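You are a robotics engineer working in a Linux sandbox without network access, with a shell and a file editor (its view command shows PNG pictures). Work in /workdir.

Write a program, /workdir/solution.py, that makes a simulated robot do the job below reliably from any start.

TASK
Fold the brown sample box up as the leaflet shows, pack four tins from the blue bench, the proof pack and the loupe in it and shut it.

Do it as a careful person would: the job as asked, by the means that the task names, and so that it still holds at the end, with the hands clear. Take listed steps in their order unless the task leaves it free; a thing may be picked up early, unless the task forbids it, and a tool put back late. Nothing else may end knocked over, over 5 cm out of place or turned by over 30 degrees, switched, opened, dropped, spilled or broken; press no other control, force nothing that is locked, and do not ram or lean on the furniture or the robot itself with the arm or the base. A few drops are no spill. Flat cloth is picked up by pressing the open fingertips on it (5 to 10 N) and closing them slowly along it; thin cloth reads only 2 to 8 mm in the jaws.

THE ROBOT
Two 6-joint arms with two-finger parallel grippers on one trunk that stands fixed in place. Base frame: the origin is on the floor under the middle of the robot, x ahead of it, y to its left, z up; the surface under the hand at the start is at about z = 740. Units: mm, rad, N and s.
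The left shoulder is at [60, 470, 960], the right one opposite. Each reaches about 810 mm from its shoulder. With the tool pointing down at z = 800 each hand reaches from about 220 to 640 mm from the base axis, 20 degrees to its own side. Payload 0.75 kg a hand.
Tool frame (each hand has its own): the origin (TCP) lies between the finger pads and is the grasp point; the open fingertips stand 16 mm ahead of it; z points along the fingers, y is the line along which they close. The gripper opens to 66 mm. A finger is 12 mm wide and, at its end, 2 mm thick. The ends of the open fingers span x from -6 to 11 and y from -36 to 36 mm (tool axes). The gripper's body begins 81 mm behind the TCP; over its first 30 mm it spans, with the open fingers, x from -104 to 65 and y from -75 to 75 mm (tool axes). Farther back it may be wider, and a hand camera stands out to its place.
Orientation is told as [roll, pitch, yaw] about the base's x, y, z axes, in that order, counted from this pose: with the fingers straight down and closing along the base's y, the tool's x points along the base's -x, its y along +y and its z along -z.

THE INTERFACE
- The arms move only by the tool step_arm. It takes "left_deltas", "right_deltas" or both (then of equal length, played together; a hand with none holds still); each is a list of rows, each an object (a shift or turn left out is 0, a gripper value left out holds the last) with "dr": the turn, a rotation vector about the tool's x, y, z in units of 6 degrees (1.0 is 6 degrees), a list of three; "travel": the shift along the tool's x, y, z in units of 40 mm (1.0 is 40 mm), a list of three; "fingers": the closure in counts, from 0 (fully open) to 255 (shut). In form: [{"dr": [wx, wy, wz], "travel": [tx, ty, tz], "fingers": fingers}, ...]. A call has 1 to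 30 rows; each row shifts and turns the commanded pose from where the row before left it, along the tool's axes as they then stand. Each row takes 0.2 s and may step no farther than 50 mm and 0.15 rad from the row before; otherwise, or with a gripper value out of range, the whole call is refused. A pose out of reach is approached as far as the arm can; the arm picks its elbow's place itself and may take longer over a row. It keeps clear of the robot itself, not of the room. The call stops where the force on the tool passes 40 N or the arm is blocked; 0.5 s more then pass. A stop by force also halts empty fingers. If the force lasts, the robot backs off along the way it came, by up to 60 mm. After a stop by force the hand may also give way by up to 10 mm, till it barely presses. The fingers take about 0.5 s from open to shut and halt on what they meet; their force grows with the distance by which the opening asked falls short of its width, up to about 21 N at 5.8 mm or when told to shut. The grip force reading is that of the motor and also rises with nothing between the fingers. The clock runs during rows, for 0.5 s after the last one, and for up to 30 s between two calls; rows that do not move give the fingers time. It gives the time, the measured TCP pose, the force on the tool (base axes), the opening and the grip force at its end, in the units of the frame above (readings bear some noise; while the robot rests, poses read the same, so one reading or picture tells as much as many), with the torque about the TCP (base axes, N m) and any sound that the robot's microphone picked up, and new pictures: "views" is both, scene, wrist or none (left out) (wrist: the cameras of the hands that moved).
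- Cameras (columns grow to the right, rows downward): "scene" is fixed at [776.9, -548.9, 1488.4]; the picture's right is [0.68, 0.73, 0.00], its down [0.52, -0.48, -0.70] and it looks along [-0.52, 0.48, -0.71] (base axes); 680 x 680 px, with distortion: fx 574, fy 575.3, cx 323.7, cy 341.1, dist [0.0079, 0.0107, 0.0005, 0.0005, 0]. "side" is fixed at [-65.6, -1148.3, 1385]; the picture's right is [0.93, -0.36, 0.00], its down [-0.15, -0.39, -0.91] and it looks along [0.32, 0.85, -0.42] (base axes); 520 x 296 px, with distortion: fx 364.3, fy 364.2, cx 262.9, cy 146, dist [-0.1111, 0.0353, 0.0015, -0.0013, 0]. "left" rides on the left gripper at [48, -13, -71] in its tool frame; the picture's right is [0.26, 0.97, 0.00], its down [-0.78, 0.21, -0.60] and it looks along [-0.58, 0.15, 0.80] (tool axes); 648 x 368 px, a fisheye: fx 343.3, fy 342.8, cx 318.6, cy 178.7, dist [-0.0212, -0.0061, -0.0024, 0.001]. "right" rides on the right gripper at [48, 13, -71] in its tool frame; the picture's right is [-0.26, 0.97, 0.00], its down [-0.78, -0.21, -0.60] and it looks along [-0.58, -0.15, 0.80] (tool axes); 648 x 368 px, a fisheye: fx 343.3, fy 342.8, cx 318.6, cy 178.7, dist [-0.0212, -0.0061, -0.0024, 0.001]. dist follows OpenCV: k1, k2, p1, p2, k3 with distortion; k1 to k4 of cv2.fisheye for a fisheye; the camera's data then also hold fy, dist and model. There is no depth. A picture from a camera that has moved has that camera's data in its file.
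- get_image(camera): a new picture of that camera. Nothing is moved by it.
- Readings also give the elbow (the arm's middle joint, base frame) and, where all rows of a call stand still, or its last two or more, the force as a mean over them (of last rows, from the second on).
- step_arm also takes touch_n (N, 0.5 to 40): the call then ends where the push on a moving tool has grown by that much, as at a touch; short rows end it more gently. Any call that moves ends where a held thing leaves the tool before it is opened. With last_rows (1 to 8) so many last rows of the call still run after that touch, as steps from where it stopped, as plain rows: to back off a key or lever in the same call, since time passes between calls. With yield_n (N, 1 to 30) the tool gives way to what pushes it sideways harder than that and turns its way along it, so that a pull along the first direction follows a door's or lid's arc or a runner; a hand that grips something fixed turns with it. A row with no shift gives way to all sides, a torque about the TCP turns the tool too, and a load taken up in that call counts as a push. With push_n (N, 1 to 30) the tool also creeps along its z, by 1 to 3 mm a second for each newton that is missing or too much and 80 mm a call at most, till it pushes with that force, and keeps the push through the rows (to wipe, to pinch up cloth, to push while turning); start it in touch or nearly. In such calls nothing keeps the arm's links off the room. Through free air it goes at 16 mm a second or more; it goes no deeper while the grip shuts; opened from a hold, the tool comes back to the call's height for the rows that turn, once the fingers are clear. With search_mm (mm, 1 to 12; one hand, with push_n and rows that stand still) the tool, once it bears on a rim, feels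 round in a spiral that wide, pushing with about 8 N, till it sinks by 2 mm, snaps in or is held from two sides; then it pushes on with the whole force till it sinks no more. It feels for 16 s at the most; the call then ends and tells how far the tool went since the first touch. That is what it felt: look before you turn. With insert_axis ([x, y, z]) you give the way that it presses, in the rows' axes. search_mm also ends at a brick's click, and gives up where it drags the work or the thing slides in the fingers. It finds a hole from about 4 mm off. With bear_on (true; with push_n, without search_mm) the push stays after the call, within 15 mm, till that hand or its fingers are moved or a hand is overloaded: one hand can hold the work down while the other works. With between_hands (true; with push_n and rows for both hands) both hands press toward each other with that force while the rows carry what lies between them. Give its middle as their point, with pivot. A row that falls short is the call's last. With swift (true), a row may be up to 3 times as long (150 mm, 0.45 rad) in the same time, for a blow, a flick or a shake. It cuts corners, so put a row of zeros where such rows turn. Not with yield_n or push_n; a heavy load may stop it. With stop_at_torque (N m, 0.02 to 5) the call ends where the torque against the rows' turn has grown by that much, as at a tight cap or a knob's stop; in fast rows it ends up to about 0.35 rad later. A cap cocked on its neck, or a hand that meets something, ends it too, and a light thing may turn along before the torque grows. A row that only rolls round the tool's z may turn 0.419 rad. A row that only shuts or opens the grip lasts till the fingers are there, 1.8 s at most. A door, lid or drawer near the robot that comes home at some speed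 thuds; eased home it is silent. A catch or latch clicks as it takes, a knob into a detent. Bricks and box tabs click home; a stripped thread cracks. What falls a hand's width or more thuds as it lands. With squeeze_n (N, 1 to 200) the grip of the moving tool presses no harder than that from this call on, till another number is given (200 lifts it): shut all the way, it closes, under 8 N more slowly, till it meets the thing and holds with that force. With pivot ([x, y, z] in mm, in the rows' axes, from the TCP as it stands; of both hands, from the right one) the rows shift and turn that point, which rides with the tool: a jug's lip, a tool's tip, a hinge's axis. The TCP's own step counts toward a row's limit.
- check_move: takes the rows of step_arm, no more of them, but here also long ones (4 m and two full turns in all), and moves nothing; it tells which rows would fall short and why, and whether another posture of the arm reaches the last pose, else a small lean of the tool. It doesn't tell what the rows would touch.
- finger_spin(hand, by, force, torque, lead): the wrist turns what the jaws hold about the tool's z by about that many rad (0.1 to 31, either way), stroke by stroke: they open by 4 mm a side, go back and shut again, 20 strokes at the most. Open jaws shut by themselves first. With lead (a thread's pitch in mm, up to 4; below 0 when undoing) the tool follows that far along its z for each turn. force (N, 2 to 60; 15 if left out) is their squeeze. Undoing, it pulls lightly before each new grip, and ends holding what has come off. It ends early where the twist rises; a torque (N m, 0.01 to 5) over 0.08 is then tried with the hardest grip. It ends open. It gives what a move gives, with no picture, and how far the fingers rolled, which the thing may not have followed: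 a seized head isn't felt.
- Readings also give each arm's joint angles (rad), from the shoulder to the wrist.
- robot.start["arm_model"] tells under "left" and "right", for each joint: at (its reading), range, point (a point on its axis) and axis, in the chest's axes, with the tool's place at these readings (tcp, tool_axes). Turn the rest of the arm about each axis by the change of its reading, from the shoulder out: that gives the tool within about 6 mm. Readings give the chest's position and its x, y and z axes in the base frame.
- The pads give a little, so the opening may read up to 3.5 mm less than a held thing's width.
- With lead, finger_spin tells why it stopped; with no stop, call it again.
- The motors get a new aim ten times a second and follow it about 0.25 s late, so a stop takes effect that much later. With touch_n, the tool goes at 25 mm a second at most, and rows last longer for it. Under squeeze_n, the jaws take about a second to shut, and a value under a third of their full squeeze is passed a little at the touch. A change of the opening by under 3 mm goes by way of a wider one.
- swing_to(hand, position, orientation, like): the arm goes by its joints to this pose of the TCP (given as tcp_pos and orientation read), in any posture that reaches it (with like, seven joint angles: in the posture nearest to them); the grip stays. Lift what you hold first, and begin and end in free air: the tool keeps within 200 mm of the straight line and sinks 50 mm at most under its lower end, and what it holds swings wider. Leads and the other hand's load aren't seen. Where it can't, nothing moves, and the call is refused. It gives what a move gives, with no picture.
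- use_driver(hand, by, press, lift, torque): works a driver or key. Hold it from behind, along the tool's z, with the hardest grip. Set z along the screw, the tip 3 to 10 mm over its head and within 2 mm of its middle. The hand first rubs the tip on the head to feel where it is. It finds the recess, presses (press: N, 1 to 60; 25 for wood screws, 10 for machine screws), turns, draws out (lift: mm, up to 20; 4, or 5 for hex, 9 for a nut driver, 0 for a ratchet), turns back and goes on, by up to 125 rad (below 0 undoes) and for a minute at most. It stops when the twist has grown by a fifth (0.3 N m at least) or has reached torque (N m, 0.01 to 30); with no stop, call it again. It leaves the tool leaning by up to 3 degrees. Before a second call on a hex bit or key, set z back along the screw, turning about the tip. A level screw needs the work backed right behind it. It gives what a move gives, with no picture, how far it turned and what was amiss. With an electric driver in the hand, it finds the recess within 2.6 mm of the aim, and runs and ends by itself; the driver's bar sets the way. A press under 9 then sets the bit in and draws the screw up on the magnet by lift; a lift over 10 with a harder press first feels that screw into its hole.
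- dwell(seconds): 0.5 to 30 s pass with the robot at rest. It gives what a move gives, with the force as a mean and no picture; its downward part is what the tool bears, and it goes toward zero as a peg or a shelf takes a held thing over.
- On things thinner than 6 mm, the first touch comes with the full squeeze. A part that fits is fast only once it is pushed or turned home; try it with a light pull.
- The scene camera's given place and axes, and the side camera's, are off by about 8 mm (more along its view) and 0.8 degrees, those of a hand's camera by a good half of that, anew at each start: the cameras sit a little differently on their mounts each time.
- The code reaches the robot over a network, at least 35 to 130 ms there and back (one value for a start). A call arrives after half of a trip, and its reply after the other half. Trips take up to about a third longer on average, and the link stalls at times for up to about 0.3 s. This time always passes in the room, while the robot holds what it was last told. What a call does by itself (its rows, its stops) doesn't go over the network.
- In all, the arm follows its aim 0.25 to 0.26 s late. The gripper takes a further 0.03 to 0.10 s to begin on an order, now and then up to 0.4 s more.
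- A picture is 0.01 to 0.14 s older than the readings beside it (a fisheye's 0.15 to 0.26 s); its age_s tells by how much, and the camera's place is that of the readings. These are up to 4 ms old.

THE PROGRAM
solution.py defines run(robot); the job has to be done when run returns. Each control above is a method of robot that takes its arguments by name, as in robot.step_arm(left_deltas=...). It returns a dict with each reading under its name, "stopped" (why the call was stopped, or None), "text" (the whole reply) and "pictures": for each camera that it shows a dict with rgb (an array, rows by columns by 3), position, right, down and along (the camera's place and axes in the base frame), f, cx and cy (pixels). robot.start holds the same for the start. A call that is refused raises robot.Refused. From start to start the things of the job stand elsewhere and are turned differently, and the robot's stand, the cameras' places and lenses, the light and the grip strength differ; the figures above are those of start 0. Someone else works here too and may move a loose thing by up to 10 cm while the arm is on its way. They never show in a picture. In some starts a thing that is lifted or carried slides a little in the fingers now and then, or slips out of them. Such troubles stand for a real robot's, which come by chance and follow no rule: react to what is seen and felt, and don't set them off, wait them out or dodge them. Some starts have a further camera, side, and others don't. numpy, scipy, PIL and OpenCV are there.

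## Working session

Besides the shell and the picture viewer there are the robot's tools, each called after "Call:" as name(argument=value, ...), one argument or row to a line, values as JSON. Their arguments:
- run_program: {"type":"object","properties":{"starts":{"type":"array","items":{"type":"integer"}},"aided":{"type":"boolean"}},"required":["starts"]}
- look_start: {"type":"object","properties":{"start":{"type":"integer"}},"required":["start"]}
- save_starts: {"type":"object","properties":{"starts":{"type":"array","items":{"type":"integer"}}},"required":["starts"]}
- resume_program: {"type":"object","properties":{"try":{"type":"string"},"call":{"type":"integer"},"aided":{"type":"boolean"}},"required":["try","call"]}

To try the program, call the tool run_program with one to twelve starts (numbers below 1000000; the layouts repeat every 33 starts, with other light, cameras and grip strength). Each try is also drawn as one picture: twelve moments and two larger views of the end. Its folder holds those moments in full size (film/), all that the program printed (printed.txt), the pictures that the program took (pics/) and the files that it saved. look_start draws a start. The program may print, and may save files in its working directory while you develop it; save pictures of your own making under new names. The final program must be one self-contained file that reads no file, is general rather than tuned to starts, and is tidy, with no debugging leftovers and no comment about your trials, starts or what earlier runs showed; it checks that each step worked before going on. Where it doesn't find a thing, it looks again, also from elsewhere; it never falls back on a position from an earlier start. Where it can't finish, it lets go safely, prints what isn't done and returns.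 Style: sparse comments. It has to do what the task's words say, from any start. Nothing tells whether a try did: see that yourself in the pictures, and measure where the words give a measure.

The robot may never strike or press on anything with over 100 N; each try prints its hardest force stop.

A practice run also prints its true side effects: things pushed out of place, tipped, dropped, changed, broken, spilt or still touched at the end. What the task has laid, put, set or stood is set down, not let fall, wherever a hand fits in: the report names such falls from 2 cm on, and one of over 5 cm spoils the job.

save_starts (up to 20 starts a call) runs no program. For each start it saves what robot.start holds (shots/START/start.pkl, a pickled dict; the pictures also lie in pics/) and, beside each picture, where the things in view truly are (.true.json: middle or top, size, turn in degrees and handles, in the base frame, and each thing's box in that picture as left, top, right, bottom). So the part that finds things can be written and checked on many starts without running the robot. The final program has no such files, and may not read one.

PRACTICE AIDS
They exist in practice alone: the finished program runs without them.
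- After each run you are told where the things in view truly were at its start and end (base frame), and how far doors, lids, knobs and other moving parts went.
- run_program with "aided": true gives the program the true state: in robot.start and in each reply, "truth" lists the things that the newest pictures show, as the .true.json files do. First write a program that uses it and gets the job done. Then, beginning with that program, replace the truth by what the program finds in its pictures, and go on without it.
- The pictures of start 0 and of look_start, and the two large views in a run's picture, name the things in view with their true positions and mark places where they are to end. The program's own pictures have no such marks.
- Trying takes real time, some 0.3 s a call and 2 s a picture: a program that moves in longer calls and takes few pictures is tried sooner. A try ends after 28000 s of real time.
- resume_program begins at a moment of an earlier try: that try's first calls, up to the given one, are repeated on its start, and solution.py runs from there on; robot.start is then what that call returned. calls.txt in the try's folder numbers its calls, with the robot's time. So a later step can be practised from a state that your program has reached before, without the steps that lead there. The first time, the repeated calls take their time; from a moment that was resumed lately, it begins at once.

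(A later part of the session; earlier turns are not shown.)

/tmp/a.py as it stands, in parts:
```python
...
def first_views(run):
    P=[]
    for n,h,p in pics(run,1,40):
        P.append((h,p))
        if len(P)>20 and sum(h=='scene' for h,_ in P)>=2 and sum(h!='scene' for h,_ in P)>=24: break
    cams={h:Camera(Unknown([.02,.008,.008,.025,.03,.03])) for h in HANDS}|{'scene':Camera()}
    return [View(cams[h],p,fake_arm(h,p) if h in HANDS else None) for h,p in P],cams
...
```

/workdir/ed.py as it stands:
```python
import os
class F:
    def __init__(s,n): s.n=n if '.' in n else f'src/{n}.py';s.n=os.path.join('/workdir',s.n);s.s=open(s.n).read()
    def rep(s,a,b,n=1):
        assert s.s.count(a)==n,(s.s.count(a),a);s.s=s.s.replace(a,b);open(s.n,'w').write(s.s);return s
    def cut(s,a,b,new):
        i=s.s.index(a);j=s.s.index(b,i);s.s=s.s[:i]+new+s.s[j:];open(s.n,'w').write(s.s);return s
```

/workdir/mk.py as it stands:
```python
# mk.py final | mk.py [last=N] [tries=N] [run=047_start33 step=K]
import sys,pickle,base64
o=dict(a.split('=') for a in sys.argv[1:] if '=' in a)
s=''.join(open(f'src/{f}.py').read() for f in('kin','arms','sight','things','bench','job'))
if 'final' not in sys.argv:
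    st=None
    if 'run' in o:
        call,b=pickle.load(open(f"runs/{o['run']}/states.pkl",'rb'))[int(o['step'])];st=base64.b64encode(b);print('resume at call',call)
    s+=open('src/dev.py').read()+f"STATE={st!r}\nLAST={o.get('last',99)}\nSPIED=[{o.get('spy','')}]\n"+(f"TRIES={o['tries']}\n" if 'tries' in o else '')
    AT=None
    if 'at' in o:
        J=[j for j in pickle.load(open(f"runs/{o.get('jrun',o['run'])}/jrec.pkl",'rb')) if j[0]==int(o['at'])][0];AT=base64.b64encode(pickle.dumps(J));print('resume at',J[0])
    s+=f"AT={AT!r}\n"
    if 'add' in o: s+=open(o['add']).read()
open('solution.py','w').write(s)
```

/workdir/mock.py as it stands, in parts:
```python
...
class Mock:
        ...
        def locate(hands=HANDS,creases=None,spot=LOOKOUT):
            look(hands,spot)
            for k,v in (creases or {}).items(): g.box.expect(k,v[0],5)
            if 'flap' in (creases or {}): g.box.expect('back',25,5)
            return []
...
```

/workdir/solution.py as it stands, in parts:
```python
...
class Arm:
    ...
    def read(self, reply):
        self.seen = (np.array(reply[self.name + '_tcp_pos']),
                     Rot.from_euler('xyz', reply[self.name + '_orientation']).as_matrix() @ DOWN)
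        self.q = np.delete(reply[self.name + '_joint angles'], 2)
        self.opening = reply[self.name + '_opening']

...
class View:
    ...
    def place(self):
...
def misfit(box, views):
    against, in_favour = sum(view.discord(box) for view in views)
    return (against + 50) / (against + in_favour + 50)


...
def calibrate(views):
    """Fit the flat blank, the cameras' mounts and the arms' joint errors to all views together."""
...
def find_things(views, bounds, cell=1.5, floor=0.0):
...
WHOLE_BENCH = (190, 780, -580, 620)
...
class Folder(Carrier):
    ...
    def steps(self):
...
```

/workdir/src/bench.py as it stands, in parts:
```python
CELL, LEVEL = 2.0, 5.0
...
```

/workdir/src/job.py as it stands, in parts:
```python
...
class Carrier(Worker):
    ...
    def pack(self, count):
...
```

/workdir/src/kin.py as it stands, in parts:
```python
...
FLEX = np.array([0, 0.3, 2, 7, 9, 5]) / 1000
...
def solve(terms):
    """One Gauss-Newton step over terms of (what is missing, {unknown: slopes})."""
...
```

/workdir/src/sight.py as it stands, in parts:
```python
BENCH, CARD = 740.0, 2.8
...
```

View /tmp/v.png

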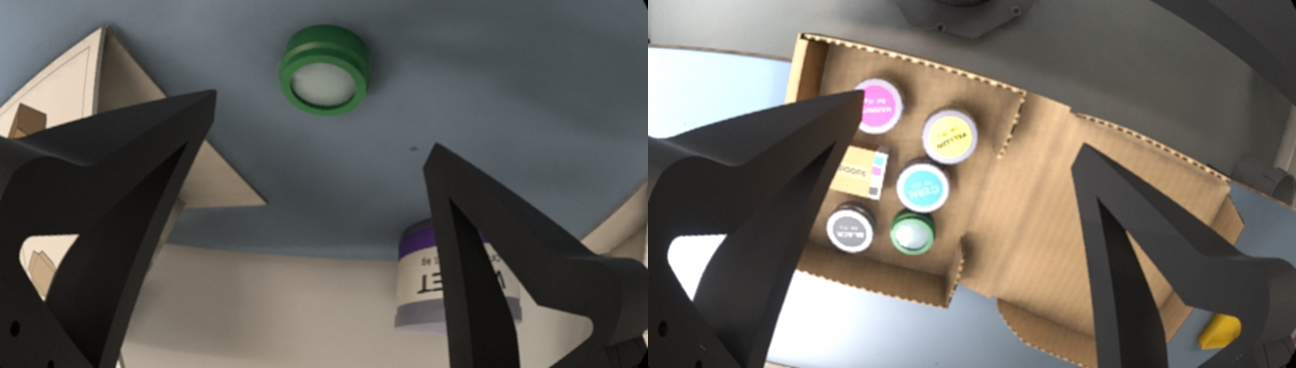

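```bash
cd /workdir; cat src/kin.py src/things.py
```

```text
import contextlib
import copy
import itertools
import re
from functools import partial

import cv2
import numpy as np
from scipy import ndimage, sparse
from scipy.sparse.csgraph import dijkstra
from scipy.spatial.transform import Rotation as Rot

HANDS = ('left', 'right')
SIGN = {'left': -1.0, 'right': 1.0}
DOWN = np.diag([-1.0, 1.0, -1.0])
X, Y, Z = np.eye(3)
UPPER, BEND, FORE, PALM = 305.9, 0.1965, 300.0, 199.8
Q_LOW = np.array([-3.05, -1.81, 0.33, -3.05, -1.83, -3.05])
Q_HIGH = np.array([3.05, 1.22, 3.10, 3.05, 2.19, 3.05])
FLEX = np.array([0, 0.3, 2, 7, 9, 5]) / 1000


def unit(v):
    v = np.asarray(v, float)
    return v / (np.linalg.norm(v, axis=-1, keepdims=True) + 1e-12)


def rot(vec):
    return cv2.Rodrigues(np.asarray(vec, float))[0]


def rotvec(m):
    return Rot.from_matrix(m).as_rotvec()


def wrap(a):
    return (a + np.pi) % (2 * np.pi) - np.pi


def shoulder(hand):
    return np.array([60.0, -470.0 * SIGN[hand], 960.0])


def chain(hand, q):
    """TCP position and axes, and each joint's point and axis."""
    s = SIGN[hand]
    o = shoulder(hand)
    a = rot(Z * s * q[0])
    elbow = o + a @ rot(Y * (q[1] + BEND)) @ Z * UPPER
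    b = a @ rot(Y * (q[1] + q[2]))
    wrist = elbow + b @ Z * FORE
    c = b @ rot(Z * s * q[3])
    d = c @ rot(Y * q[4])
    points = np.array([o, o, elbow, wrist, wrist, wrist])
    axes = np.array([Z * s, a @ Y, a @ Y, b @ Z * s, c @ Y, d @ Z * s])
    return wrist + d @ Z * PALM, d @ rot(Z * s * q[5]), points, axes


def inverse(hand, p, R, near=None):
    """Joint angles for a TCP pose, or None where it is out of reach."""
    s = SIGN[hand]
    w = p - R[:, 2] * PALM - shoulder(hand)
    r, dist = np.hypot(w[0], w[1]), np.linalg.norm(w)
    c = (dist ** 2 - UPPER ** 2 - FORE ** 2) / (2 * UPPER * FORE)
    if abs(c) >= 1:
        return None
    turn, knee = np.arctan2(w[1], w[0]), np.arccos(c)
    lean = np.arctan2(r, w[2]) - np.arctan2(FORE * np.sin(knee), UPPER + FORE * c)
    m = (rot(Z * turn) @ rot(Y * (lean + knee))).T @ R
    roll, spin = np.arctan2(m[1, 2], m[0, 2]), np.arctan2(m[2, 1], -m[2, 0])
    q = np.array([s * turn, lean - BEND, knee + BEND, s * roll, np.arccos(np.clip(m[2, 2], -1, 1)), s * spin])
    if near is not None:
        flipped = np.r_[q[:3], wrap(q[3] + np.pi), -q[4], wrap(q[5] + np.pi)]
        if np.abs(flipped - near).sum() < np.abs(q - near).sum():
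            return flipped
    return q


def gravity(hand, q):
    """Rough torque of the arm's own weight about each joint, N m."""
    p, R, points, axes = chain(hand, q)
    o, elbow, wrist = points[0], points[2], points[3]
    masses = ((1, 0.8, o + 0.68 * (elbow - o)), (2, 0.75, elbow + 0.63 * (wrist - elbow)),
              (5, 0.95, p + R @ [-8.0, 0.0, -110.0]))
    torque = np.zeros(6)
    for joint, kg, at in masses:
        torque[:joint + 1] += np.sum(np.cross(at - points, -Z * kg * 0.00981) * axes, 1)[:joint + 1]
    return torque


class Unknown:
    def __init__(self, spread, value=0.0):
        self.spread = np.array(spread, float)
        self.value = np.zeros(len(spread)) + value
        self.expected = self.value.copy()


def solve(terms):
    """One Gauss-Newton step over terms of (what is missing, {unknown: slopes})."""
    unknowns = list({u: None for _, slopes in terms for u in slopes})
    ends = np.cumsum([0] + [len(u.value) for u in unknowns])
    where = {u: np.arange(a, b) for u, a, b in zip(unknowns, ends, ends[1:])}
    weight = np.concatenate([u.spread for u in unknowns]) ** -2
    normal, pull = np.diag(weight), weight * np.concatenate([u.expected - u.value for u in unknowns])
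    for missing, slopes in terms:
        index, J = np.concatenate([where[u] for u in slopes]), np.hstack(list(slopes.values()))
        normal[np.ix_(index, index)] += J.T @ J
        pull[index] += J.T @ missing
    covariance = np.linalg.inv(normal)
    for u in unknowns:
        u.value += covariance[where[u]] @ pull
        u.doubt = np.sqrt(np.diag(covariance)[where[u]])


THING_HEIGHT = 19.0
WIDTH = {'tin': 43.0, 'loupe': 40.0, 'proof pack': 40.0}
RADIUS = {'tin': 21.5, 'loupe': 20.0, 'proof pack': 34.0}
WANTED = {'tin': 4, 'loupe': 1, 'proof pack': 1}


class Thing:
    def __init__(self, kind, xy, yaw=0.0, score=1.0):
        self.kind, self.xy, self.yaw, self.score = kind, np.array(xy, float), yaw, score

    def covers(self, plane, margin=0.0):
        along, across = np.moveaxis(np.abs((plane[..., :2] - self.xy) @ rot(Z * self.yaw)[:2, :2]), -1, 0)
        if self.kind == 'proof pack':
            return (along < 27.5 + margin) & (across < 20 + margin)
        return np.hypot(along, across) < RADIUS[self.kind] + margin


def coverage(view, plane):
    """Where a view shows each spot of a level plane, and how well."""
    pixels, distance = view.project(plane), np.linalg.norm(plane - view.eye, axis=-1)
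    seen = cv2.erode(sample(view.unhidden(), pixels), np.ones((5, 5))) > 0.99
    return pixels, seen * ((view.eye[2] - BENCH) / distance) ** 4 * (300 / distance) ** 2


def overlay(views, plane):
    """The views laid on a level plane: mean colour and edge directions (angle doubled)."""
    colour, edges, total = 0, 0, 1e-9
    for view in views:
        pixels, weight = coverage(view, plane)
        rgb = sample(cv2.GaussianBlur(view.rgb * view.gains, (0, 0), 140 / (view.eye[2] - BENCH)), pixels)
        weight = weight * (1.02 - cv2.blur(np.float32(sample(view.rgb, pixels).min(-1) > 235), (25, 25))) ** 2
        log = np.log(cv2.GaussianBlur(rgb, (0, 0), 0.6) + 25)
        slope = (cv2.Sobel(log, -1, 1, 0) + 1j * cv2.Sobel(log, -1, 0, 1)) / 8
        edges = edges + weight * np.sum(slope ** 2, -1) / (np.sum(np.abs(slope) ** 2, -1) + 0.035 ** 2)
        colour, total = colour + weight[..., None] * rgb, total + weight
    return colour / total[..., None], edges / total


def stencil(kind, yaw, cell):
    """The edges that the top of such a thing shows, as a filter for edge directions."""
    if kind == 'proof pack':
        t = np.linspace(-1, 1, 40)
        lines = [(s * 27.5 + 19j * t, 1, 1.0) for s in (-1, 1)] + [(26 * t + s * 20j, -1, 1.3) for s in (-1, 1)]
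        lines += [(s * 17.7 + 17j * t, 1, 0.5) for s in (-1, 1)]
    else:
        ring = np.exp(2j * np.pi * np.arange(120) / 120)
        lines = [(r * ring, ring ** 2, w) for r, w in zip((16, 21.3) if kind == 'tin' else (13.3, 18.6), (2, 1))]
    half, turn = int(38 / cell), np.exp(1j * yaw)
    y, x = np.mgrid[-half:half + 1, -half:half + 1]
    kernel = total = 0
    for points, direction, weight in lines:
        blots = weight * np.exp(-np.abs((x + 1j * y)[..., None] - points * turn / cell) ** 2 / 0.5)
        kernel, total = kernel + np.sum(blots * direction * turn ** 2, -1), total + blots.sum()
    return kernel / total


def find_things(views, bounds, cell=1.5, floor=0.0):
    plane = grid(*bounds, cell, BENCH + floor + THING_HEIGHT - 0.5)
    colour, edges = overlay(views, plane)
    red, green, blue = np.moveaxis(colour / (colour.mean(-1, keepdims=True) + 10), -1, 0)
    found = []
    for kind in WANTED:
        best, yaws = np.zeros((2, *edges.shape))
        for yaw in np.radians(np.arange(0, 180, 3)) if kind == 'proof pack' else [0.0]:
            kernel = stencil(kind, yaw, cell)
            score = sum(cv2.filter2D(np.float32(part(edges)), -1, part(kernel)) for part in (np.real, np.imag))
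            yaws[score > best], best = yaw, np.maximum(best, score)
        for row, col in np.argwhere((best > 0.36) & (best == ndimage.maximum_filter(best, int(25 / cell)))):
            thing = Thing(kind, plane[row, col, :2], yaws[row, col], best[row, col])
            top = thing.covers(plane, -1)
            pink, grass = (np.minimum(red, blue) - green)[top], (green - np.maximum(red, blue))[top]
            if (np.percentile(grass, 75) > 0.04) == (kind == 'loupe') and (kind != 'proof pack' or np.percentile(pink, 98) > 0.02):
                found.append(thing)
    things = []
    for thing in sorted(found, key=lambda t: -t.score):
        if all(np.linalg.norm(thing.xy - other.xy) > 35 for other in things):
            things.append(thing)
    return things
```

```bash
cd /workdir && cat src/sight.py
```

```text
BENCH, CARD = 740.0, 2.8
SIDE, END, EAR, WALL, LID, WING = 96.3, 81.5, 78.2, 45.0, 153.2, 92.1


def mirrored(half):
    return half + [(-u, v) for u, v in half[::-1]]


def panels():
    """The flat blank: name -> parent, a point of the crease, the way out from it, outline."""
    parts = {
        'base': (None, (0, 0), X, mirrored([(SIDE, -END), (SIDE, END)])),
        'front': ('base', (0, -END), -Y, mirrored([(95, -126.9), (95, -END)])),
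        'top': ('front', (0, -126.9), -Y, mirrored([(93.2, -133.5), (93.5, -126.9)])),
        'inner': ('top', (0, -133.5), -Y, mirrored([(37, -174.9), (39.1, -177.8), (69.1, -177.8), (71, -174.8),
                                                   (90.4, -174.8), (93.2, -133.5)])),
        'back': ('base', (0, END), Y, mirrored([(95, END), (95, 126.5)])),
        'lid': ('back', (0, 126.5), Y, mirrored([(WING, 126.5), (WING, 279.4)])),
        'flap': ('lid', (0, 279.7), Y, mirrored([(86.5, 279.4), (74.9, 314.6)]))}
    for s, name in ((1, 'far'), (-1, 'near')):
        def flip(outline):
            return [(s * u, v) for u, v in outline[::s]]
        parts[name + ' side'] = ('base', (s * SIDE, 0), s * X,
                                 flip([(SIDE, -EAR), (140.6, -EAR), (140.6, EAR), (SIDE, EAR)]))
        parts[name + ' front ear'] = (name + ' side', (0, -EAR), -Y, flip(
            [(98.5, -EAR), (98.5, -135.8), (128.7, -135.6), (138.7, -116.1), (138.6, -EAR)]))
        parts[name + ' back ear'] = (name + ' side', (0, EAR), Y, flip(
            [(138.6, EAR), (138.8, 110), (128.7, 129.8), (98.6, 129.8), (98.6, EAR)]))
        parts[name + ' wing'] = ('lid', (s * WING, 0), s * X, flip(
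            [(WING, 131.5), (102.6, 135.4), (114.9, 147.9), (128.2, 171.7), (128.2, 257.1), (WING, 271.3)]))
    return parts


def rim_points(outline, step=4.0):
    """Points along an outline and the way out from each; none counts near a corner."""
    corners = np.c_[np.array(outline, float), np.zeros(len(outline))]
    points, normals = [], []
    for a, b in zip(corners, np.roll(corners, -1, 0)):
        length = np.linalg.norm(b - a)
        for t in np.linspace(0, 1, int(length / step) + 1, endpoint=False):
            points.append(a + (b - a) * t)
            normals.append(np.cross(unit(b - a), Z) * (t > 0))
    return np.array(points), np.array(normals)


PANELS = panels()
NAMES = list(PANELS)
RIMS = [rim_points(PANELS[name][3]) for name in NAMES]
RIM_POINT, RIM_OUT = (np.concatenate(column) for column in zip(*RIMS))
RIM_PANEL = np.concatenate([np.full(len(rim[0]), i) for i, rim in enumerate(RIMS)])
CARRIED_BY = np.eye(len(NAMES))
for child in NAMES[1:]:
    CARRIED_BY[NAMES.index(child)] += CARRIED_BY[NAMES.index(PANELS[child][0])]


FINGER_SEEN = np.array([[7.3, 33.5, 15.5], [2.5, 39, 0]])
FINGER_HULL = np.array([(x, y, z) for z, xs, ys in ((17, (-7, 9), (-1, 4)), (-6, (-15, 16), (0, 14)),
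                                                    (-29, (-22, 22), (2, 24)), (-54, (-30, 27), (4, 27)),
                                                    (-70, (-30, 28), (0, 43))) for x in xs for y in ys], float)


class Box:
    """Where the box lies (x, y, yaw) and how far each crease is folded."""

    def __init__(self, place):
        self.folds = Unknown(np.full(len(NAMES), 1e-4))
        self.lay(place)

    def lay(self, place):
        self.place = Unknown([30, 30, 0.15], place)

    def point(self, at):
        centre, turn = self.frame
        return centre + np.asarray(at, float) @ turn.T

    def pose(self, point, R, tip=TIP):
        R = self.frame[1] @ R
        return self.point(point) - R @ tip, R

    @property
    def frame(self):
        return np.r_[self.place.value[:2], BENCH], rot(Z * self.place.value[2])

    def __getitem__(self, name):
        return np.degrees(self.folds.value[NAMES.index(name)])

    def expect(self, name, degrees, spread):
        i = NAMES.index(name)
        self.folds.value[i] = self.folds.expected[i] = np.radians(degrees)
        self.folds.spread[i] = np.radians(spread)

    def shape(self):
        """Rim points with their outward and face normals, and each crease's point and axis."""
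        centre, turn = self.frame
        frames, creases = {None: (centre + Z * CARD / 2, turn)}, []
        for (name, (parent, at, out, _)), angle in zip(PANELS.items(), self.folds.value):
            (p, R), at, axis = frames[parent], np.r_[at, 0.0], np.cross(out, Z)
            folded = R @ rot(axis * angle)
            frames[name] = (p + R @ at - folded @ at, folded)
            creases.append((p + R @ at, R @ axis))
        p, R = (np.array([frames[name][k] for name in NAMES])[RIM_PANEL] for k in (0, 1))
        return (p + np.einsum('nij,nj->ni', R, RIM_POINT), np.einsum('nij,nj->ni', R, RIM_OUT), R[:, :, 2],
                np.array(creases))


class Camera:
    def __init__(self, joints=None):
        self.joints = joints
        self.mount = Unknown([4, 4, 6] + [0.005] * 3 if joints else [12] * 3 + [0.02] * 3)
        self.card = np.array([0.45, 0.035, 190])


class View:
    """A picture, and where its camera truly stood."""

    def __init__(self, camera, picture, arm=None):
        self.camera, self.picture = camera, picture
        self.rgb = cv2.GaussianBlur(np.asarray(picture['rgb'], np.uint8), (0, 0), 0.7)
        self.given = (np.array(picture['position'], float),
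                      Rot.from_matrix(np.c_[picture['right'], picture['down'], picture['along']]).as_matrix())
        self.hand = arm and (arm.name, arm.q + FLEX * gravity(arm.name, arm.q), arm.seen, chain(arm.name, arm.q)[0])
        self.slack = Unknown([0.5] * 3 + [0.002] * 3 if arm else [0.2] * 3 + [0.0004] * 3)
        self.opening = arm and arm.opening
        self.edges = self.tips = None
        self.place()
        self.colours()

    def place(self):
        p, R = self.given
        if self.hand:
            name, q, seen, modelled = self.hand
            tcp, axes, points, joints = chain(name, q + self.camera.joints.value)
            turn = axes @ seen[1].T
            self.tool = tcp + seen[0] - modelled, axes
            p, R = self.tool[0] + turn @ (p - seen[0]), turn @ R
            self.by_joints = np.r_[np.cross(joints, p - points).T, joints.T]
        self.by_mount = np.kron(np.eye(2), R)
        shift = self.by_mount @ self.camera.mount.value + self.slack.value
        self.eye, self.axes = p + shift[:3], rot(shift[3:]) @ R

    def project(self, points):
        x, y, z = np.moveaxis((points - self.eye) @ self.axes, -1, 0)
        lens = self.picture
        k = lens.get('dist', np.zeros(5))
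        if lens.get('model') == 'fisheye':
            r = np.hypot(x, y) + 1e-9
            t = np.arctan2(r, z)
            scale = t * np.polyval([k[3], k[2], k[1], k[0], 1], np.minimum(t * t, 1.7)) / r
            a, b = x * scale, y * scale
        else:
            x, y = np.clip(np.array([x, y]) / np.maximum(z, 1), -3, 3)
            r2 = np.minimum(x * x + y * y, 1.2)
            scale = np.polyval([k[4], k[1], k[0], 1], r2)
            a = x * scale + 2 * k[2] * x * y + k[3] * (r2 + 2 * x * x)
            b = y * scale + 2 * k[3] * x * y + k[2] * (r2 + 2 * y * y)
        return np.stack([lens['f'] * a + lens['cx'], lens.get('fy', lens['f']) * b + lens['cy']], -1)

    def tones(self):
        log = np.log(np.float32(self.rgb) + 4)
        return np.dstack([log[..., 0] - log[..., 2], log @ np.float32([-0.5, 1, -0.5]), self.rgb.max(-1)])

    def card_tones(self, box=None):
        if box:
            tones = self.tones()[cv2.erode(self.silhouette(box), np.ones((7, 7))) * self.unhidden() > 0]
        else:
            tones = sample(self.tones() * self.unhidden()[..., None], self.project(grid(300, 560, -200, 300, 4, BENCH)))
        return tones[(tones[..., 0] > 0.16) & (tones[..., 0] < 0.9) & (tones[..., 2] > 80)]

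    def colours(self):
        """Balance white on the card, and tell card (+1) from open background (-1) and from dark parts or glare (0)."""
        warm, green, bright = np.moveaxis(self.tones(), -1, 0)
        card = self.camera.card
        warm, green = warm - card[0], green - card[1]
        cast, tint = card[0] - 0.4, card[1] - 0.03
        self.gains = np.float32(np.exp([-cast / 2, -tint, cast / 2]))
        is_card = (warm > -0.17 - 0.12 * (bright > 250)) & (warm < 0.3) & (np.abs(green) < 0.09) & (bright > 35)
        is_open = (warm < -0.3) & (self.rgb[..., 0] < 243) & ((bright > 0.6 * card[2]) | (warm < -0.53) & (bright > 50))
        self.kind = np.int8((np.float32(is_card) - is_open) * self.unhidden())

    def unhidden(self):
        clear = np.pad(np.ones(np.subtract(self.rgb.shape[:2], 6), np.float32), 3)
        for s in (-1, 1) if self.hand else ():
            finger = self.project(self.tool[0] + ((FINGER_HULL + Y * self.opening / 2) * [1, s, 1]) @ self.tool[1].T)
            cv2.fillConvexPoly(clear, cv2.convexHull(finger.astype(np.int32)), 0)
        return clear

    def silhouette(self, box):
        points, _, faces, _ = box.shape()
        mask = np.zeros(self.kind.shape, np.uint8)
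        for side in (-1, 0, 1):
            pixels = np.round(self.project(points + faces * side * CARD / 2) * 8).astype(np.int32)
            for i in range(len(NAMES)):
                cv2.fillPoly(mask, [pixels[RIM_PANEL == i]], 1, shift=3)
        return mask

    def find_edges(self, box, reach):
        """Seek the card's edge across the outline that the box should show, so many pixels either way."""
        points, outs, faces, _ = box.shape()
        pixels = self.project(points)
        along = unit(self.project(points + np.cross(faces, outs)) - pixels)
        across = along[:, ::-1] * [1, -1]
        across *= np.sign(np.sum(across * (self.project(points + outs) - pixels), 1))[:, None]
        side = np.sign(np.sum(across * (self.project(points + faces) - pixels), 1)) * CARD / 2
        side[points[:, 2] + faces[:, 2] * side < BENCH + 0.5] = 0
        pixels = self.project(points + faces * side[:, None])
        beyond = pixels[:, None] + across[:, None] * np.array([2.5, 4.5])[:, None]
        index = np.flatnonzero(outs.any(1) & (sample(self.silhouette(box), beyond).max(1) == 0))
        steps = np.arange(-reach - 3, reach + 3.1, 0.5)
        lines = pixels[index, None] + across[index, None] * steps[:, None]
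        kind, warm = sample(self.kind, lines), sample(self.rgb @ (self.gains * np.int8([1, 0, -1])), lines)
        drop = warm[:, 5:-7] - warm[:, 7:-5]
        score = drop * (kind[:, :-12] > 0.7) * (kind[:, 12:] < -0.7) / (1 + (steps[6:-6] / reach) ** 2)
        best, rows = np.clip(score.argmax(1), 1, drop.shape[1] - 2), np.arange(len(index))
        before, peak, after = (drop[rows, best + d] for d in (-1, 0, 1))
        found = steps[6:-6][best] + 0.25 * np.clip((after - before) / np.maximum(2 * peak - before - after, 1e-3), -1, 1)
        good = score[rows, best] > 4
        index = index[good]
        self.edges = box, index, side[index, None], pixels[index] + across[index] * found[good, None], across[index], reach

    def term(self, calibrate):
        box, index, side, hits, across, reach = self.edges
        points, _, faces, creases = box.shape()
        points = points[index] + faces[index] * side
        pixels = self.project(points)
        self.misses = np.sum((hits - pixels) * across, 1)
        weight = 0.4 / np.sqrt(1 + (self.misses / max(0.6, reach / 6)) ** 2) / max(1, reach / 6)
        slope = np.stack([np.sum((self.project(points + 0.1 * e) - pixels) * across, 1) for e in (X, Y, Z)], 1)
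        slope *= 10 * weight[:, None]
        by_eye = -np.c_[slope, np.cross(points - self.eye, slope)]
        swing = np.cross(creases[:, 1], points[:, None] - creases[:, 0])
        slopes = {self.slack: by_eye, box.place: np.c_[slope[:, :2], np.cross(points - box.frame[0], slope)[:, 2]],
                  box.folds: np.sum(swing * slope[:, None], 2) * CARRIED_BY[RIM_PANEL[index]]}
        if calibrate:
            slopes[self.camera.mount] = by_eye @ self.by_mount
            if self.hand:
                slopes[self.camera.joints] = by_eye @ self.by_joints
        return self.misses * weight, slopes

    def find_fingers(self, others):
        """The open fingers are what stays dark in all pictures of this camera."""
        usual = np.percentile([view.rgb.max(-1) for view in others], 70, 0)
        row, col = np.indices(usual.shape)
        self.tips = []
        for s in (-1, 1):
            tip, inner = self.project(self.tool[0] + (FINGER_SEEN * [1, s, 1]) @ self.tool[1].T)
            near = np.hypot(col - tip[0], row - tip[1]) < 30
            dark = np.argwhere(near & (usual <= np.percentile(usual[near], [3, 70]).mean()))[:, ::-1]
            self.tips.append(dark[np.argsort(dark @ (tip - inner))[-5:]].mean(0))

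    def tip_term(self):
        points = self.tool[0] + (FINGER_SEEN[0] * [[1, -1, 1], [1, 1, 1]]) @ self.tool[1].T
        pixels = self.project(points)
        misses = (self.tips - pixels).ravel()
        weight = 0.8 / np.sqrt(1 + (misses / 4) ** 4)
        slope = np.stack([self.project(points + 0.1 * e) - pixels for e in (X, Y, Z)], -1) * 10
        by_eye = -np.dstack([slope, np.cross(points[:, None] - self.eye, slope)]).reshape(4, 6)
        return misses * weight, {self.camera.mount: by_eye @ self.by_mount * weight[:, None]}

    def agreement(self, box):
        """How much of the box's silhouette shows card, less what shows open background."""
        return np.sum(self.kind * self.silhouette(box))

    def discord(self, box):
        """Pixels in and just round the box's silhouette that speak against it, and for it."""
        inside = self.silhouette(box)
        around = cv2.dilate(inside, np.ones((13, 13))) - cv2.dilate(inside, np.ones((5, 5)))
        within = cv2.erode(inside, np.ones((5, 5))) - cv2.erode(inside, np.ones((13, 13)))
        votes = np.r_[self.kind[within > 0], -self.kind[around > 0]]
        return np.array([np.sum(votes < 0), np.sum(votes > 0)])


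def grid(x0, x1, y0, y1, cell, z):
    x, y = np.meshgrid(np.arange(x0, x1, cell), np.arange(y0, y1, cell))
    return np.dstack([x, y, np.full(x.shape, z)])


def sample(image, pixels):
    if not pixels.size:
        return np.zeros(pixels.shape[:2], np.float32)
    return cv2.remap(np.float32(image), np.float32(pixels), None, cv2.INTER_LINEAR)


def adjust(views, calibrate=False):
    for _ in range(2):
        solve([view.term(calibrate) for view in views] + [view.tip_term() for view in views if view.tips])
        for view in views:
            view.place()


def match(box, views, reaches, earlier=None):
    """Fit the box to new views; with a list of earlier ones, calibrate the cameras and arms on them all."""
    for reach in reaches:
        for view in views:
            view.find_edges(box, reach if view.hand else max(3, reach / 2))
        adjust(views + (earlier or []), earlier is not None)


def align(view, seen, box):
    """Shift a view so that the blank, as seen in it, falls on the box."""
    centre, turn = box.frame[0], Z * (box.place.value[2] - seen[2])
    view.slack.value = np.r_[centre + rot(turn) @ (view.eye - np.r_[seen[:2], BENCH]) - view.eye, turn]
    view.place()


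def search(box, views, turns, within=1000.0, cell=5.0):
    """Lay the box where its shadow best covers the card that the views show; gives the share covered."""
    plane, half = grid(-200, 1050, -750, 750, cell, BENCH + CARD), int(400 / cell)
    seen = [sample(view.kind, view.project(plane)) for view in views]
    best = -1, box.place.value.copy()
    allowed = np.linalg.norm(plane[half:-half, half:-half, :2] - best[1][:2], axis=-1) < within
    for yaw in best[1][2] + np.radians(turns):
        box.place.value[2], scores, total = yaw, 0, 1
        points = box.shape()[0]
        for view, kind in zip(views, seen):
            shadow = view.eye + (points - view.eye) * (BENCH + CARD - view.eye[2]) / (points[:, 2:] - view.eye[2])
            corners = np.round(((shadow[:, :2] - box.place.value[:2]) / cell + half) * 8).astype(np.int32)
            mask = np.zeros((2 * half + 1,) * 2, np.float32)
            for i in range(len(NAMES)):
                cv2.fillPoly(mask, [corners[RIM_PANEL == i]], 1, shift=3)
            scores, total = scores + cv2.matchTemplate(kind, mask, cv2.TM_CCORR), total + mask.sum()
        _, score, _, (col, row) = cv2.minMaxLoc(np.where(allowed, scores / total, -1))
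        if score > best[0]:
            best = score, np.r_[plane[row + half, col + half, :2], yaw]
    box.lay(best[1])
    return best[0]


def seek(box, views, creases):
    """Take the angles of the creases that suit the views best, or the likely ones where they cannot tell."""
    def suit(angles):
        for name, angle in zip(creases, angles):
            box.expect(name, angle, 6)
        return sum(view.agreement(box) for view in views) - 1.5 * sum(abs(a - b[0]) for a, b in zip(angles, choices))

    def refined(best):
        for i, angles in enumerate(choices):
            best = max([(*best[:i], angle, *best[i + 1:]) for angle in angles], key=suit)
        return best

    choices = [np.r_[likely, np.arange(low, high + 1, 8)] for likely, low, high in creases.values()]
    coarse = list(itertools.product(*[angles[::2] for angles in choices]))
    suit(max(refined(coarse[0]), refined(max(coarse, key=suit)), key=suit))


def misfit(box, views):
    against, in_favour = sum(view.discord(box) for view in views)
    return (against + 50) / (against + in_favour + 50)


def blank_in(view, about):
    box = Box(about.place.value)
    return search(box, [view], np.arange(-12, 13, 2), 70), box


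def has_moved(before, after, about):
    share, box = blank_in(after, about)
    match(box, [after], (20, 12, 6, 4))
    last = box.place.value.copy()
    before.slack = after.slack
    before.place()
    match(box, [before], (20, 12, 6, 4))
    shifted = (np.abs(box.place.value - last) > [5, 5, 0.03]).any()
    return share > 0.3 and (shifted or misfit(box, [before]) > misfit(box, [after]) + 0.15)


def balance(own, box=None):
    tones = np.concatenate([view.card_tones(box) for view in own])
    require(len(tones), 'the flat blank is not in sight')
    own[0].camera.card = np.median(tones[tones[:, 2] <= max(245, np.percentile(tones[:, 2], 5))], 0)
    for view in own:
        view.colours()


def calibrate(views):
    """Fit the flat blank, the cameras' mounts and the arms' joint errors to all views together."""
    box, done = Box([420, -40, 0]), []
    cameras = {view.camera: [other for other in views if other.camera is view.camera] for view in views}
    for own in cameras.values():
        balance(own)
    search(box, views, np.arange(-90, 91, 6), cell=10.0)
    for own in cameras.values():
        balance(own, box)
        own.sort(key=lambda view: -np.sum(sample(view.unhidden(), view.project(box.shape()[0][None]))))
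        fits = {view: blank_in(view, box) for view in own[:5]}
        own[:5] = sorted(fits, key=lambda view: -fits[view][0])
        align(own[0], fits[own[0]][1].place.value, box)
    for rank in itertools.zip_longest(*cameras.values()):
        for view in filter(None, rank):
            view.place()
            match(box, [view], (30, 20, 12, 6, 4) if len(done) < 14 else (16, 8, 4), done)
            done.append(view)
    for camera, own in cameras.items():
        balance(own, box)
        if camera.joints:
            own[0].find_fingers(own)
    match(box, views, (6, 4, 3), [])
    return box
```

```bash
cd /workdir && cat > /tmp/e.py <<'E'
from ed import F
F('kin').rep("import contextlib\n",'"""Fold the sample box up from its flat blank, pack the tins, the proof pack and the loupe, and shut it."""\nimport contextlib\n')
F('job').rep("""            except Trouble as trouble:
                print(f'Could not {what}: {trouble}')""","""            except (Trouble, ValueError, IndexError, cv2.error) as trouble:
                print(f'Attempt {attempt + 1} to {what} failed: {trouble}')""")
E
PYTHONPATH=. python3 /tmp/e.py; python3 mk.py final; python3 -m pyflakes solution.py 2>&1 | head; python3 - <<'E'
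import ast,re,collections
s=open('/workdir/solution.py').read();t=ast.parse(s)
words=collections.Counter(re.findall(r'[A-Za-z_]\w*',s))
defs={n.name for n in ast.walk(t) if isinstance(n,(ast.FunctionDef,ast.ClassDef))}|{n.id for n in ast.walk(t) if isinstance(n,ast.Name) and isinstance(n.ctx,ast.Store)}|{n.attr for n in ast.walk(t) if isinstance(n,ast.Attribute) and isinstance(n.ctx,ast.Store)}|{a.arg for n in ast.walk(t) if isinstance(n,ast.arguments) for a in n.args}
print([d for d in defs if words[d]<2]);print(max(map(len,s.splitlines())),len(s.splitlines()))
for f in ast.walk(t):
    if isinstance(f,ast.FunctionDef):
        L={n.id for n in ast.walk(f) if isinstance(n,ast.Name) and isinstance(n.ctx,ast.Load)}
        u=[x for x in {n.id for n in ast.walk(f) if isinstance(n,ast.Name) and isinstance(n.ctx,ast.Store)}|{a.arg for a in f.args.args} if x not in L and x not in('_','self')]
        if u: print(f.name,u)
E
grep -n "#" solution.py
```

```text
python3.13: No module named pyflakes
['doubt', '__getitem__', 'run']
131 1872
272:            # Half-shut jaws do not keep still after a stop, so what they are closing on cannot wait.
939:# Camera stations: x, distance to the hand's own side, height, then heading, tilt and lean in degrees.
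1223:            # Glare can hide it from close up: go on only if another scan has shown it in the same place.
```

```bash
cd /workdir && cat > /tmp/e.py <<'E'
from ed import F
F('kin').rep("""    covariance = np.linalg.inv(normal)
    for u in unknowns:
        u.value += covariance[where[u]] @ pull
        u.doubt = np.sqrt(np.diag(covariance)[where[u]])
""","""    change = np.linalg.solve(normal, pull)
    for u in unknowns:
        u.value += change[where[u]]
""")
F('kin').rep("HANDS = ('left'","# The arms' build. FLEX is how far each joint bends unseen under load, rad per N m.\nHANDS = ('left'")
F('arms').rep("STIFFNESS = ","# The soft joints: N m per rad, rad per N m of the arm's weight, and rad by which friction holds them back.\nSTIFFNESS = ")
F('sight').rep("BENCH, CARD = ","# The box's frame lies under the middle of its base: u points to the far side, v to the lid, z up.\nBENCH, CARD = ")
F('things').rep("THING_HEIGHT = ","# The things to pack.\nTHING_HEIGHT = ")
F('bench').rep("CELL, LEVEL = ","# The map of the bench, and the heights at which things are carried over it.\nCELL, LEVEL = ")
E
PYTHONPATH=. python3 /tmp/e.py; python3 mk.py final; awk 'length>120{print FILENAME": "FNR": "$0}' src/{kin,arms,sight,things,bench,job}.py
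```

```text
src/sight.py: 218:         found = steps[6:-6][best] + 0.25 * np.clip((after - before) / np.maximum(2 * peak - before - after, 1e-3), -1, 1)
src/sight.py: 221:         self.edges = box, index, side[index, None], pixels[index] + across[index] * found[good, None], across[index], reach
src/things.py: 75:             if (np.percentile(grass, 75) > 0.04) == (kind == 'loupe') and (kind != 'proof pack' or np.percentile(pink, 98) > 0.02):
src/job.py: 420:         """A hand, its poses on an ear, as much of the way to a goal as they allow, and whether it can swing up there."""
src/job.py: 762:         self.locate(['left'], {'back': (self.box['back'], 0, 96), name: (rest, rest - 16, rest + 8) if held else (0, 0, 96)})
```

```bash
cd /workdir && cat > /tmp/e.py <<'E'
from ed import F
F('sight').rep("""        found = steps[6:-6][best] + 0.25 * np.clip((after - before) / np.maximum(2 * peak - before - after, 1e-3), -1, 1)
""","""        between = np.clip((after - before) / np.maximum(2 * peak - before - after, 1e-3), -1, 1)
        hits = pixels[index] + across[index] * (steps[6:-6][best] + 0.25 * between)[:, None]
""")
F('sight').rep("pixels[index] + across[index] * found[good, None], across[index], reach","hits[good], across[index], reach")
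F('things').rep("""            pink, grass = (np.minimum(red, blue) - green)[top], (green - np.maximum(red, blue))[top]
            if (np.percentile(grass, 75) > 0.04) == (kind == 'loupe') and (kind != 'proof pack' or np.percentile(pink, 98) > 0.02):
""","""            is_green = np.percentile((green - np.maximum(red, blue))[top], 75) > 0.04
            has_pink = np.percentile((np.minimum(red, blue) - green)[top], 98) > 0.02
            if is_green == (kind == 'loupe') and (has_pink or kind != 'proof pack'):
""")
F('job').rep("as much of the way to a goal as they allow, and whether it can swing up there.","as much of the way to a goal as they allow, and whether it can tip there.")
F('job').rep("""        self.locate(['left'], {'back': (self.box['back'], 0, 96), name: (rest, rest - 16, rest + 8) if held else (0, 0, 96)})
""","""        self.locate(['left'], {'back': (self.box['back'], 0, 96),
                               name: (rest, rest - 16, rest + 8) if held else (0, 0, 96)})
""")
E
PYTHONPATH=. python3 /tmp/e.py; python3 mk.py; python3 mock.py 3 | cut -c1-100; cat exp/s2.py - > /tmp/a.py <<E
V,c=first_views('077_start200');b=calibrate(V);print(b.place.value,misfit(b,V),[(t.kind,t.xy) for t in find_things(V,WHOLE_BENCH)][:6])
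E
python3 - < /tmp/a.py; grep CAL runs/077_start200/log.txt; python3 mk.py final; cp solution.py final_v1.py
```

```text
## 3 END OK 1005 s
   t(353,257)>(316,344) n7 h15 t0; l(435,276)>(532,296) n7 h15 t0; ('right', 1, 13)(405,-10,0); p(47
   reach 17:17 18:18 19:17 | q5 2:11 3:18 11:18 | lim 2:8 3:6 17:8 18:8 19:8 | stand 2:17 3:16 8:15 
[ 406.40674451 -153.3559113     0.21964202] 0.001723039499594579 [('tin', array([485.5, 224. ])), ('tin', array([563.5, 174.5])), ('tin', array([ 461.5, -376. ])), ('loupe', array([335.5, 213.5])), ('proof pack', array([ 337., -400.])), ('tin', array([ 539.5, -388. ]))]
  CAL (0.7,-0.2,-0.4,-1.8,0.0,-3.0) (0.4,-0.1,-0.2,-0.5,-0.4,-1.6) edge 252.0 box (406.3,-154.1,12.5) box 408 -155 741 y12 t0 
```

Call:
run_program(
  starts=[991,994,997,1000,1003,1006,1009,1012,1018,1021],
)

```text
start 991: the program ran to its end; ended at 1229 s after 585 calls; force stops 0; side effects: none; picture: runs/078_start991/film.png
truly, at the start (base frame, mm): brown sample box middle [375.0, -132.0, 741.0], turned 1.0 degrees; tin middle [449.0, -370.0, 749.0], turned 19.0 degrees; brown sample box inside top [375.0, -130.0, 743.0], turned 1.0 degrees; tin middle [448.0, 247.0, 749.0], turned -13.0 degrees; tin middle [377.0, -361.0, 749.0], turned 73.0 degrees; tin middle [561.0, 218.0, 749.0], turned 127.0 degrees; proof pack middle [320.0, -445.0, 749.0], turned 138.0 degrees; loupe middle [319.0, 249.0, 749.0], turned -85.0 degrees; brown sample box inner wall middle [377.0, -288.0, 741.0], turned to 0.0 degrees (shut 90.0, open 0.0); brown sample box wall top middle [377.0, -262.0, 741.0], turned to -0.0 degrees (shut 90.0, open 0.0); brown sample box front wall middle [376.0, -236.0, 741.0], turned to -0.0 degrees (shut 90.0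, open 0.0); brown sample box right front ear middle [495.0, -237.0, 741.0], turned to -0.0 degrees (shut 90.0, open 0.0); brown sample box left front ear middle [257.0, -240.0, 741.0], turned to -0.0 degrees (shut 90.0, open 0.0); brown sample box right side middle [494.0, -131.0, 741.0], turned to 0.0 degrees (shut 90.0, open 0.0); brown sample box left lid wing middle [263.0, 73.0, 741.0], turned to 0.0 degrees (shut 90.0, open 0.0); brown sample box left side middle [256.0, -133.0, 741.0], turned to 0.0 degrees (shut 90.0, open 0.0)
truly, at the end (base frame, mm): brown sample box middle [377.0, -17.0, 741.0], turned 2.0 degrees; tin middle [429.0, 22.0, 752.0], turned 104.0 degrees; brown sample box inside top [377.0, -15.0, 743.0], turned 2.0 degrees; tin middle [322.0, -42.0, 752.0], turned 65.0 degrees; tin middle [437.0, -39.0, 752.0], turned 16.0 degrees; tin middle [376.0, 15.0, 752.0], turned 70.0 degrees; proof pack middle [377.0, -45.0, 752.0], turned 91.0 degrees; loupe middle [320.0, 16.0, 752.0], turned -96.0 degrees; brown sample box wall top middle [379.0, -95.0, 787.0], turned to 90.0 degrees (shut 90.0, open 0.0); scrap tray middle [410.0, 425.0, 752.0], turned -93.0 degrees; brown sample box front wall middle [379.0, -99.0, 764.0], turned to 89.3 degrees (shut 90.0, open 0.0); brown sample box inner wall middle [379.0, -91.0, 764.0], turned to 89.1 degrees (shut 90.0, open 0.0); brown sample box left front ear middle [311.0, -97.0, 764.0], turned to 89.6 degrees (shut 90.0, open 0.0); brown sample box lid flap middle [379.0, -88.0, 762.0], turned to 88.0 degrees (shut 90.0, open 0.0); brown sample box right front ear middle [447.0, -93.0, 764.0], turned to 89.6 degrees (shut 90.0, open 0.0); brown sample box back wall middle [375.0, 65.0, 764.0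], turned to 90.2 degrees (shut 90.0, open 0.0)
truly, parts that move: brown sample box inner wall turns from 90 (shut) to 0 (open) degrees: 0 at the start, 0 to 102.1 on the way, 89.1 at the end; brown sample box wall top turns from 90 (shut) to 0 (open) degrees: -0 at the start, -0 to 95.6 on the way, 90 at the end; brown sample box front wall turns from 90 (shut) to 0 (open) degrees: -0 at the start, -0 to 90.5 on the way, 89.3 at the end; brown sample box right front ear turns from 90 (shut) to 0 (open) degrees: -0 at the start, -13 to 108.9 on the way, 89.6 at the end; brown sample box left front ear turns from 90 (shut) to 0 (open) degrees: -0 at the start, -28.7 to 109.2 on the way, 89.6 at the end; brown sample box right side turns from 90 (shut) to 0 (open) degrees: 0 at the start, 0 to 140.7 on the way, 89.4 at the end; brown sample box left lid wing turns from 90 (shut) to 0 (open) degrees: 0 at the start, 0 to 134.8 on the way, 87.4 at the end; brown sample box left side turns from 90 (shut) to 0 (open) degrees: 0 at the start, 0 to 146.8 on the way, 89.7 at the end
The box is folded, packed and shut.

start 994: the program ran to its end; ended at 1188 s after 564 calls; force stops 0; side effects: none; picture: runs/078_start994/film.png
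truly, at the start (base frame, mm): brown sample box middle [478.0, -78.0, 741.0], turned 17.0 degrees; tin middle [621.0, 284.0, 749.0], turned -37.0 degrees; brown sample box inside top [478.0, -76.0, 743.0], turned 17.0 degrees; tin middle [306.0, -177.0, 749.0], turned -115.0 degrees; tin middle [549.0, -310.0, 749.0], turned -103.0 degrees; tin middle [361.0, 309.0, 749.0], turned -89.0 degrees; proof pack middle [386.0, -289.0, 749.0], turned -155.0 degrees; loupe middle [433.0, 379.0, 749.0], turned 171.0 degrees; brown sample box left side middle [364.0, -113.0, 741.0], turned to 0.0 degrees (shut 90.0, open 0.0); brown sample box left front ear middle [396.0, -215.0, 741.0], turned to -0.0 degrees (shut 90.0, open 0.0); brown sample box left back ear middle [334.0, -14.0, 741.0], turned to 0.0 degrees (shut 90.0, open 0.0); brown sample box front wall middle [509.0, -177.0, 741.0], turned to -0.0 degrees (shut 90.0, open 0.0); brown sample box left lid wing middle [313.0, 87.0, 741.0], turned to 0.0 degrees (shut 90.0, open 0.0); brown sample box lid flap middle [391.0, 207.0, 741.0], turned to 0.0 degrees (shut 90.0, open 0.0); brown sample box back wall middle [448.0, 22.0, 741.0], turned to -0.0 degrees (shut 90.0, open 0.0); brown sample box wall top middle [517.0, -202.0, 741.0], turned to -0.0 degrees (shut 90.0, open 0.0)
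truly, at the end (base frame, mm): brown sample box middle [368.0, -21.0, 741.0], turned -2.0 degrees; tin middle [372.0, 13.0, 752.0], turned -157.0 degrees; brown sample box inside top [368.0, -19.0, 743.0], turned -2.0 degrees; tin middle [310.0, -40.0, 752.0], turned -141.0 degrees; tin middle [426.0, -43.0, 752.0], turned -105.0 degrees; tin middle [319.0, 12.0, 752.0], turned -166.0 degrees; proof pack middle [368.0, -45.0, 752.0], turned -92.0 degrees; loupe middle [417.0, 15.0, 752.0], turned 143.0 degrees; brown sample box wall top middle [365.0, -100.0, 787.0], turned to 90.3 degrees (shut 90.0, open 0.0); brown sample box front wall middle [365.0, -103.0, 764.0], turned to 89.3 degrees (shut 90.0, open 0.0); brown sample box inner wall middle [365.0, -96.0, 764.0], turned to 88.8 degrees (shut 90.0, open 0.0); brown sample box lid flap middle [365.0, -92.0, 762.0], turned to 88.2 degrees (shut 90.0, open 0.0); brown sample box right front ear middle [433.0, -102.0, 764.0], turned to 89.6 degrees (shut 90.0, open 0.0); brown sample box left front ear middle [297.0, -97.0, 764.0], turned to 89.6 degrees (shut 90.0, open 0.0); brown sample box back wall middle [371.0, 60.0, 764.0], turned to 90.4 degrees (shut 90.0, open 0.0); brown sample box left back ear middle [300.0, 60.0, 764.0], turned to 90.0 degrees (shut 90.0, open 0.0)
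truly, parts that move: brown sample box left side turns from 90 (shut) to 0 (open) degrees: 0 at the start, 0 to 146 on the way, 89.7 at the end; brown sample box left front ear turns from 90 (shut) to 0 (open) degrees: -0 at the start, -27.7 to 107.7 on the way, 89.6 at the end; brown sample box left back ear turns from 90 (shut) to 0 (open) degrees: 0 at the start, -27.7 to 154.8 on the way, 90 at the end; brown sample box front wall turns from 90 (shut) to 0 (open) degrees: -0 at the start, -0 to 90.4 on the way, 89.3 at the end; brown sample box left lid wing turns from 90 (shut) to 0 (open) degrees: 0 at the start, 0 to 136.4 on the way, 87.4 at the end; brown sample box lid flap turns from 90 (shut) to 0 (open) degrees: 0 at the start, -28.8 to 130.5 on the way, 88.2 at the end; brown sample box back wall turns from 90 (shut) to 0 (open) degrees: -0 at the start, -0.5 to 90.5 on the way, 90.4 at the end; brown sample box wall top turns from 90 (shut) to 0 (open) degrees: -0 at the start, -0 to 96.3 on the way, 90.3 at the end
Attempt 1 to pack thing 3 of 6 failed: the tin is not in the jaws
The box is folded, packed and shut.

start 997: the program ran to its end; ended at 1139 s after 518 calls; force stops 0; side effects: none; picture: runs/078_start997/film.png
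truly, at the start (base frame, mm): brown sample box middle [403.0, -24.0, 741.0], turned 16.0 degrees; tin middle [531.0, 290.0, 749.0], turned 142.0 degrees; brown sample box inside top [403.0, -22.0, 743.0], turned 16.0 degrees; tin middle [421.0, 328.0, 749.0], turned -118.0 degrees; tin middle [303.0, -222.0, 749.0], turned 82.0 degrees; tin middle [470.0, -241.0, 749.0], turned -42.0 degrees; proof pack middle [541.0, -270.0, 749.0], turned -94.0 degrees; loupe middle [323.0, 421.0, 749.0], turned -98.0 degrees; brown sample box front wall middle [431.0, -124.0, 741.0], turned to -0.0 degrees (shut 90.0, open 0.0); brown sample box wall top middle [438.0, -149.0, 741.0], turned to -0.0 degrees (shut 90.0, open 0.0); brown sample box inner wall middle [445.0, -173.0, 741.0], turned to 0.0 degrees (shut 90.0, open 0.0); brown sample box left front ear middle [318.0, -159.0, 741.0], turned to -0.0 degrees (shut 90.0, open 0.0); brown sample box left side middle [288.0, -56.0, 741.0], turned to 0.0 degrees (shut 90.0, open 0.0); brown sample box lid middle [348.0, 172.0, 741.0], turned to -0.0 degrees (shut 90.0, open 0.0); brown sample box right front ear middle [547.0, -94.0, 741.0], turned to -0.0 degrees (shut 90.0, open 0.0); brown sample box back wall middle [375.0, 77.0, 741.0], turned to -0.0 degrees (shut 90.0, open 0.0)
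truly, at the end (base frame, mm): brown sample box middle [373.0, -28.0, 741.0], turned -1.0 degrees; tin middle [318.0, -49.0, 752.0], turned 55.0 degrees; brown sample box inside top [373.0, -26.0, 743.0], turned -1.0 degrees; tin middle [430.0, -54.0, 752.0], turned -65.0 degrees; tin middle [372.0, 13.0, 752.0], turned 77.0 degrees; tin middle [420.0, 10.0, 752.0], turned -79.0 degrees; proof pack middle [372.0, -46.0, 752.0], turned -91.0 degrees; loupe middle [326.0, 10.0, 752.0], turned -53.0 degrees; brown sample box wall top middle [372.0, -106.0, 786.0], turned to 93.0 degrees (shut 90.0, open 0.0); brown sample box front wall middle [372.0, -110.0, 764.0], turned to 89.4 degrees (shut 90.0, open 0.0); brown sample box inner wall middle [372.0, -102.0, 764.0], turned to 86.1 degrees (shut 90.0, open 0.0); brown sample box left front ear middle [304.0, -105.0, 764.0], turned to 89.6 degrees (shut 90.0, open 0.0); brown sample box lid flap middle [372.0, -98.0, 762.0], turned to 85.5 degrees (shut 90.0, open 0.0); brown sample box right front ear middle [440.0, -107.0, 764.0], turned to 89.6 degrees (shut 90.0, open 0.0); brown sample box back wall middle [373.0, 55.0, 764.0], turned to 88.2 degrees (shut 90.0, open 0.0); brown sample box left back ear middle [303.0, 51.0, 764.0], turned to 90.0 degrees (shut 90.0, open 0.0)
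truly, parts that move: brown sample box front wall turns from 90 (shut) to 0 (open) degrees: -0 at the start, -0 to 90.6 on the way, 89.4 at the end; brown sample box wall top turns from 90 (shut) to 0 (open) degrees: -0 at the start, -0 to 97 on the way, 93 at the end; brown sample box inner wall turns from 90 (shut) to 0 (open) degrees: 0 at the start, 0 to 101.7 on the way, 86.1 at the end; brown sample box left front ear turns from 90 (shut) to 0 (open) degrees: -0 at the start, -31 to 108.1 on the way, 89.6 at the end; brown sample box left side turns from 90 (shut) to 0 (open) degrees: 0 at the start, 0 to 147.3 on the way, 90.5 at the end; brown sample box lid turns from 90 (shut) to 0 (open) degrees: -0 at the start, -8.1 to 94.3 on the way, 94.3 at the end; brown sample box right front ear turns from 90 (shut) to 0 (open) degrees: -0 at the start, -13.4 to 107.8 on the way, 89.6 at the end; brown sample box back wall turns from 90 (shut) to 0 (open) degrees: -0 at the start, -0.8 to 90.5 on the way, 88.2 at the end
Attempt 1 to shut the lid failed: a wing is caught on a side wall
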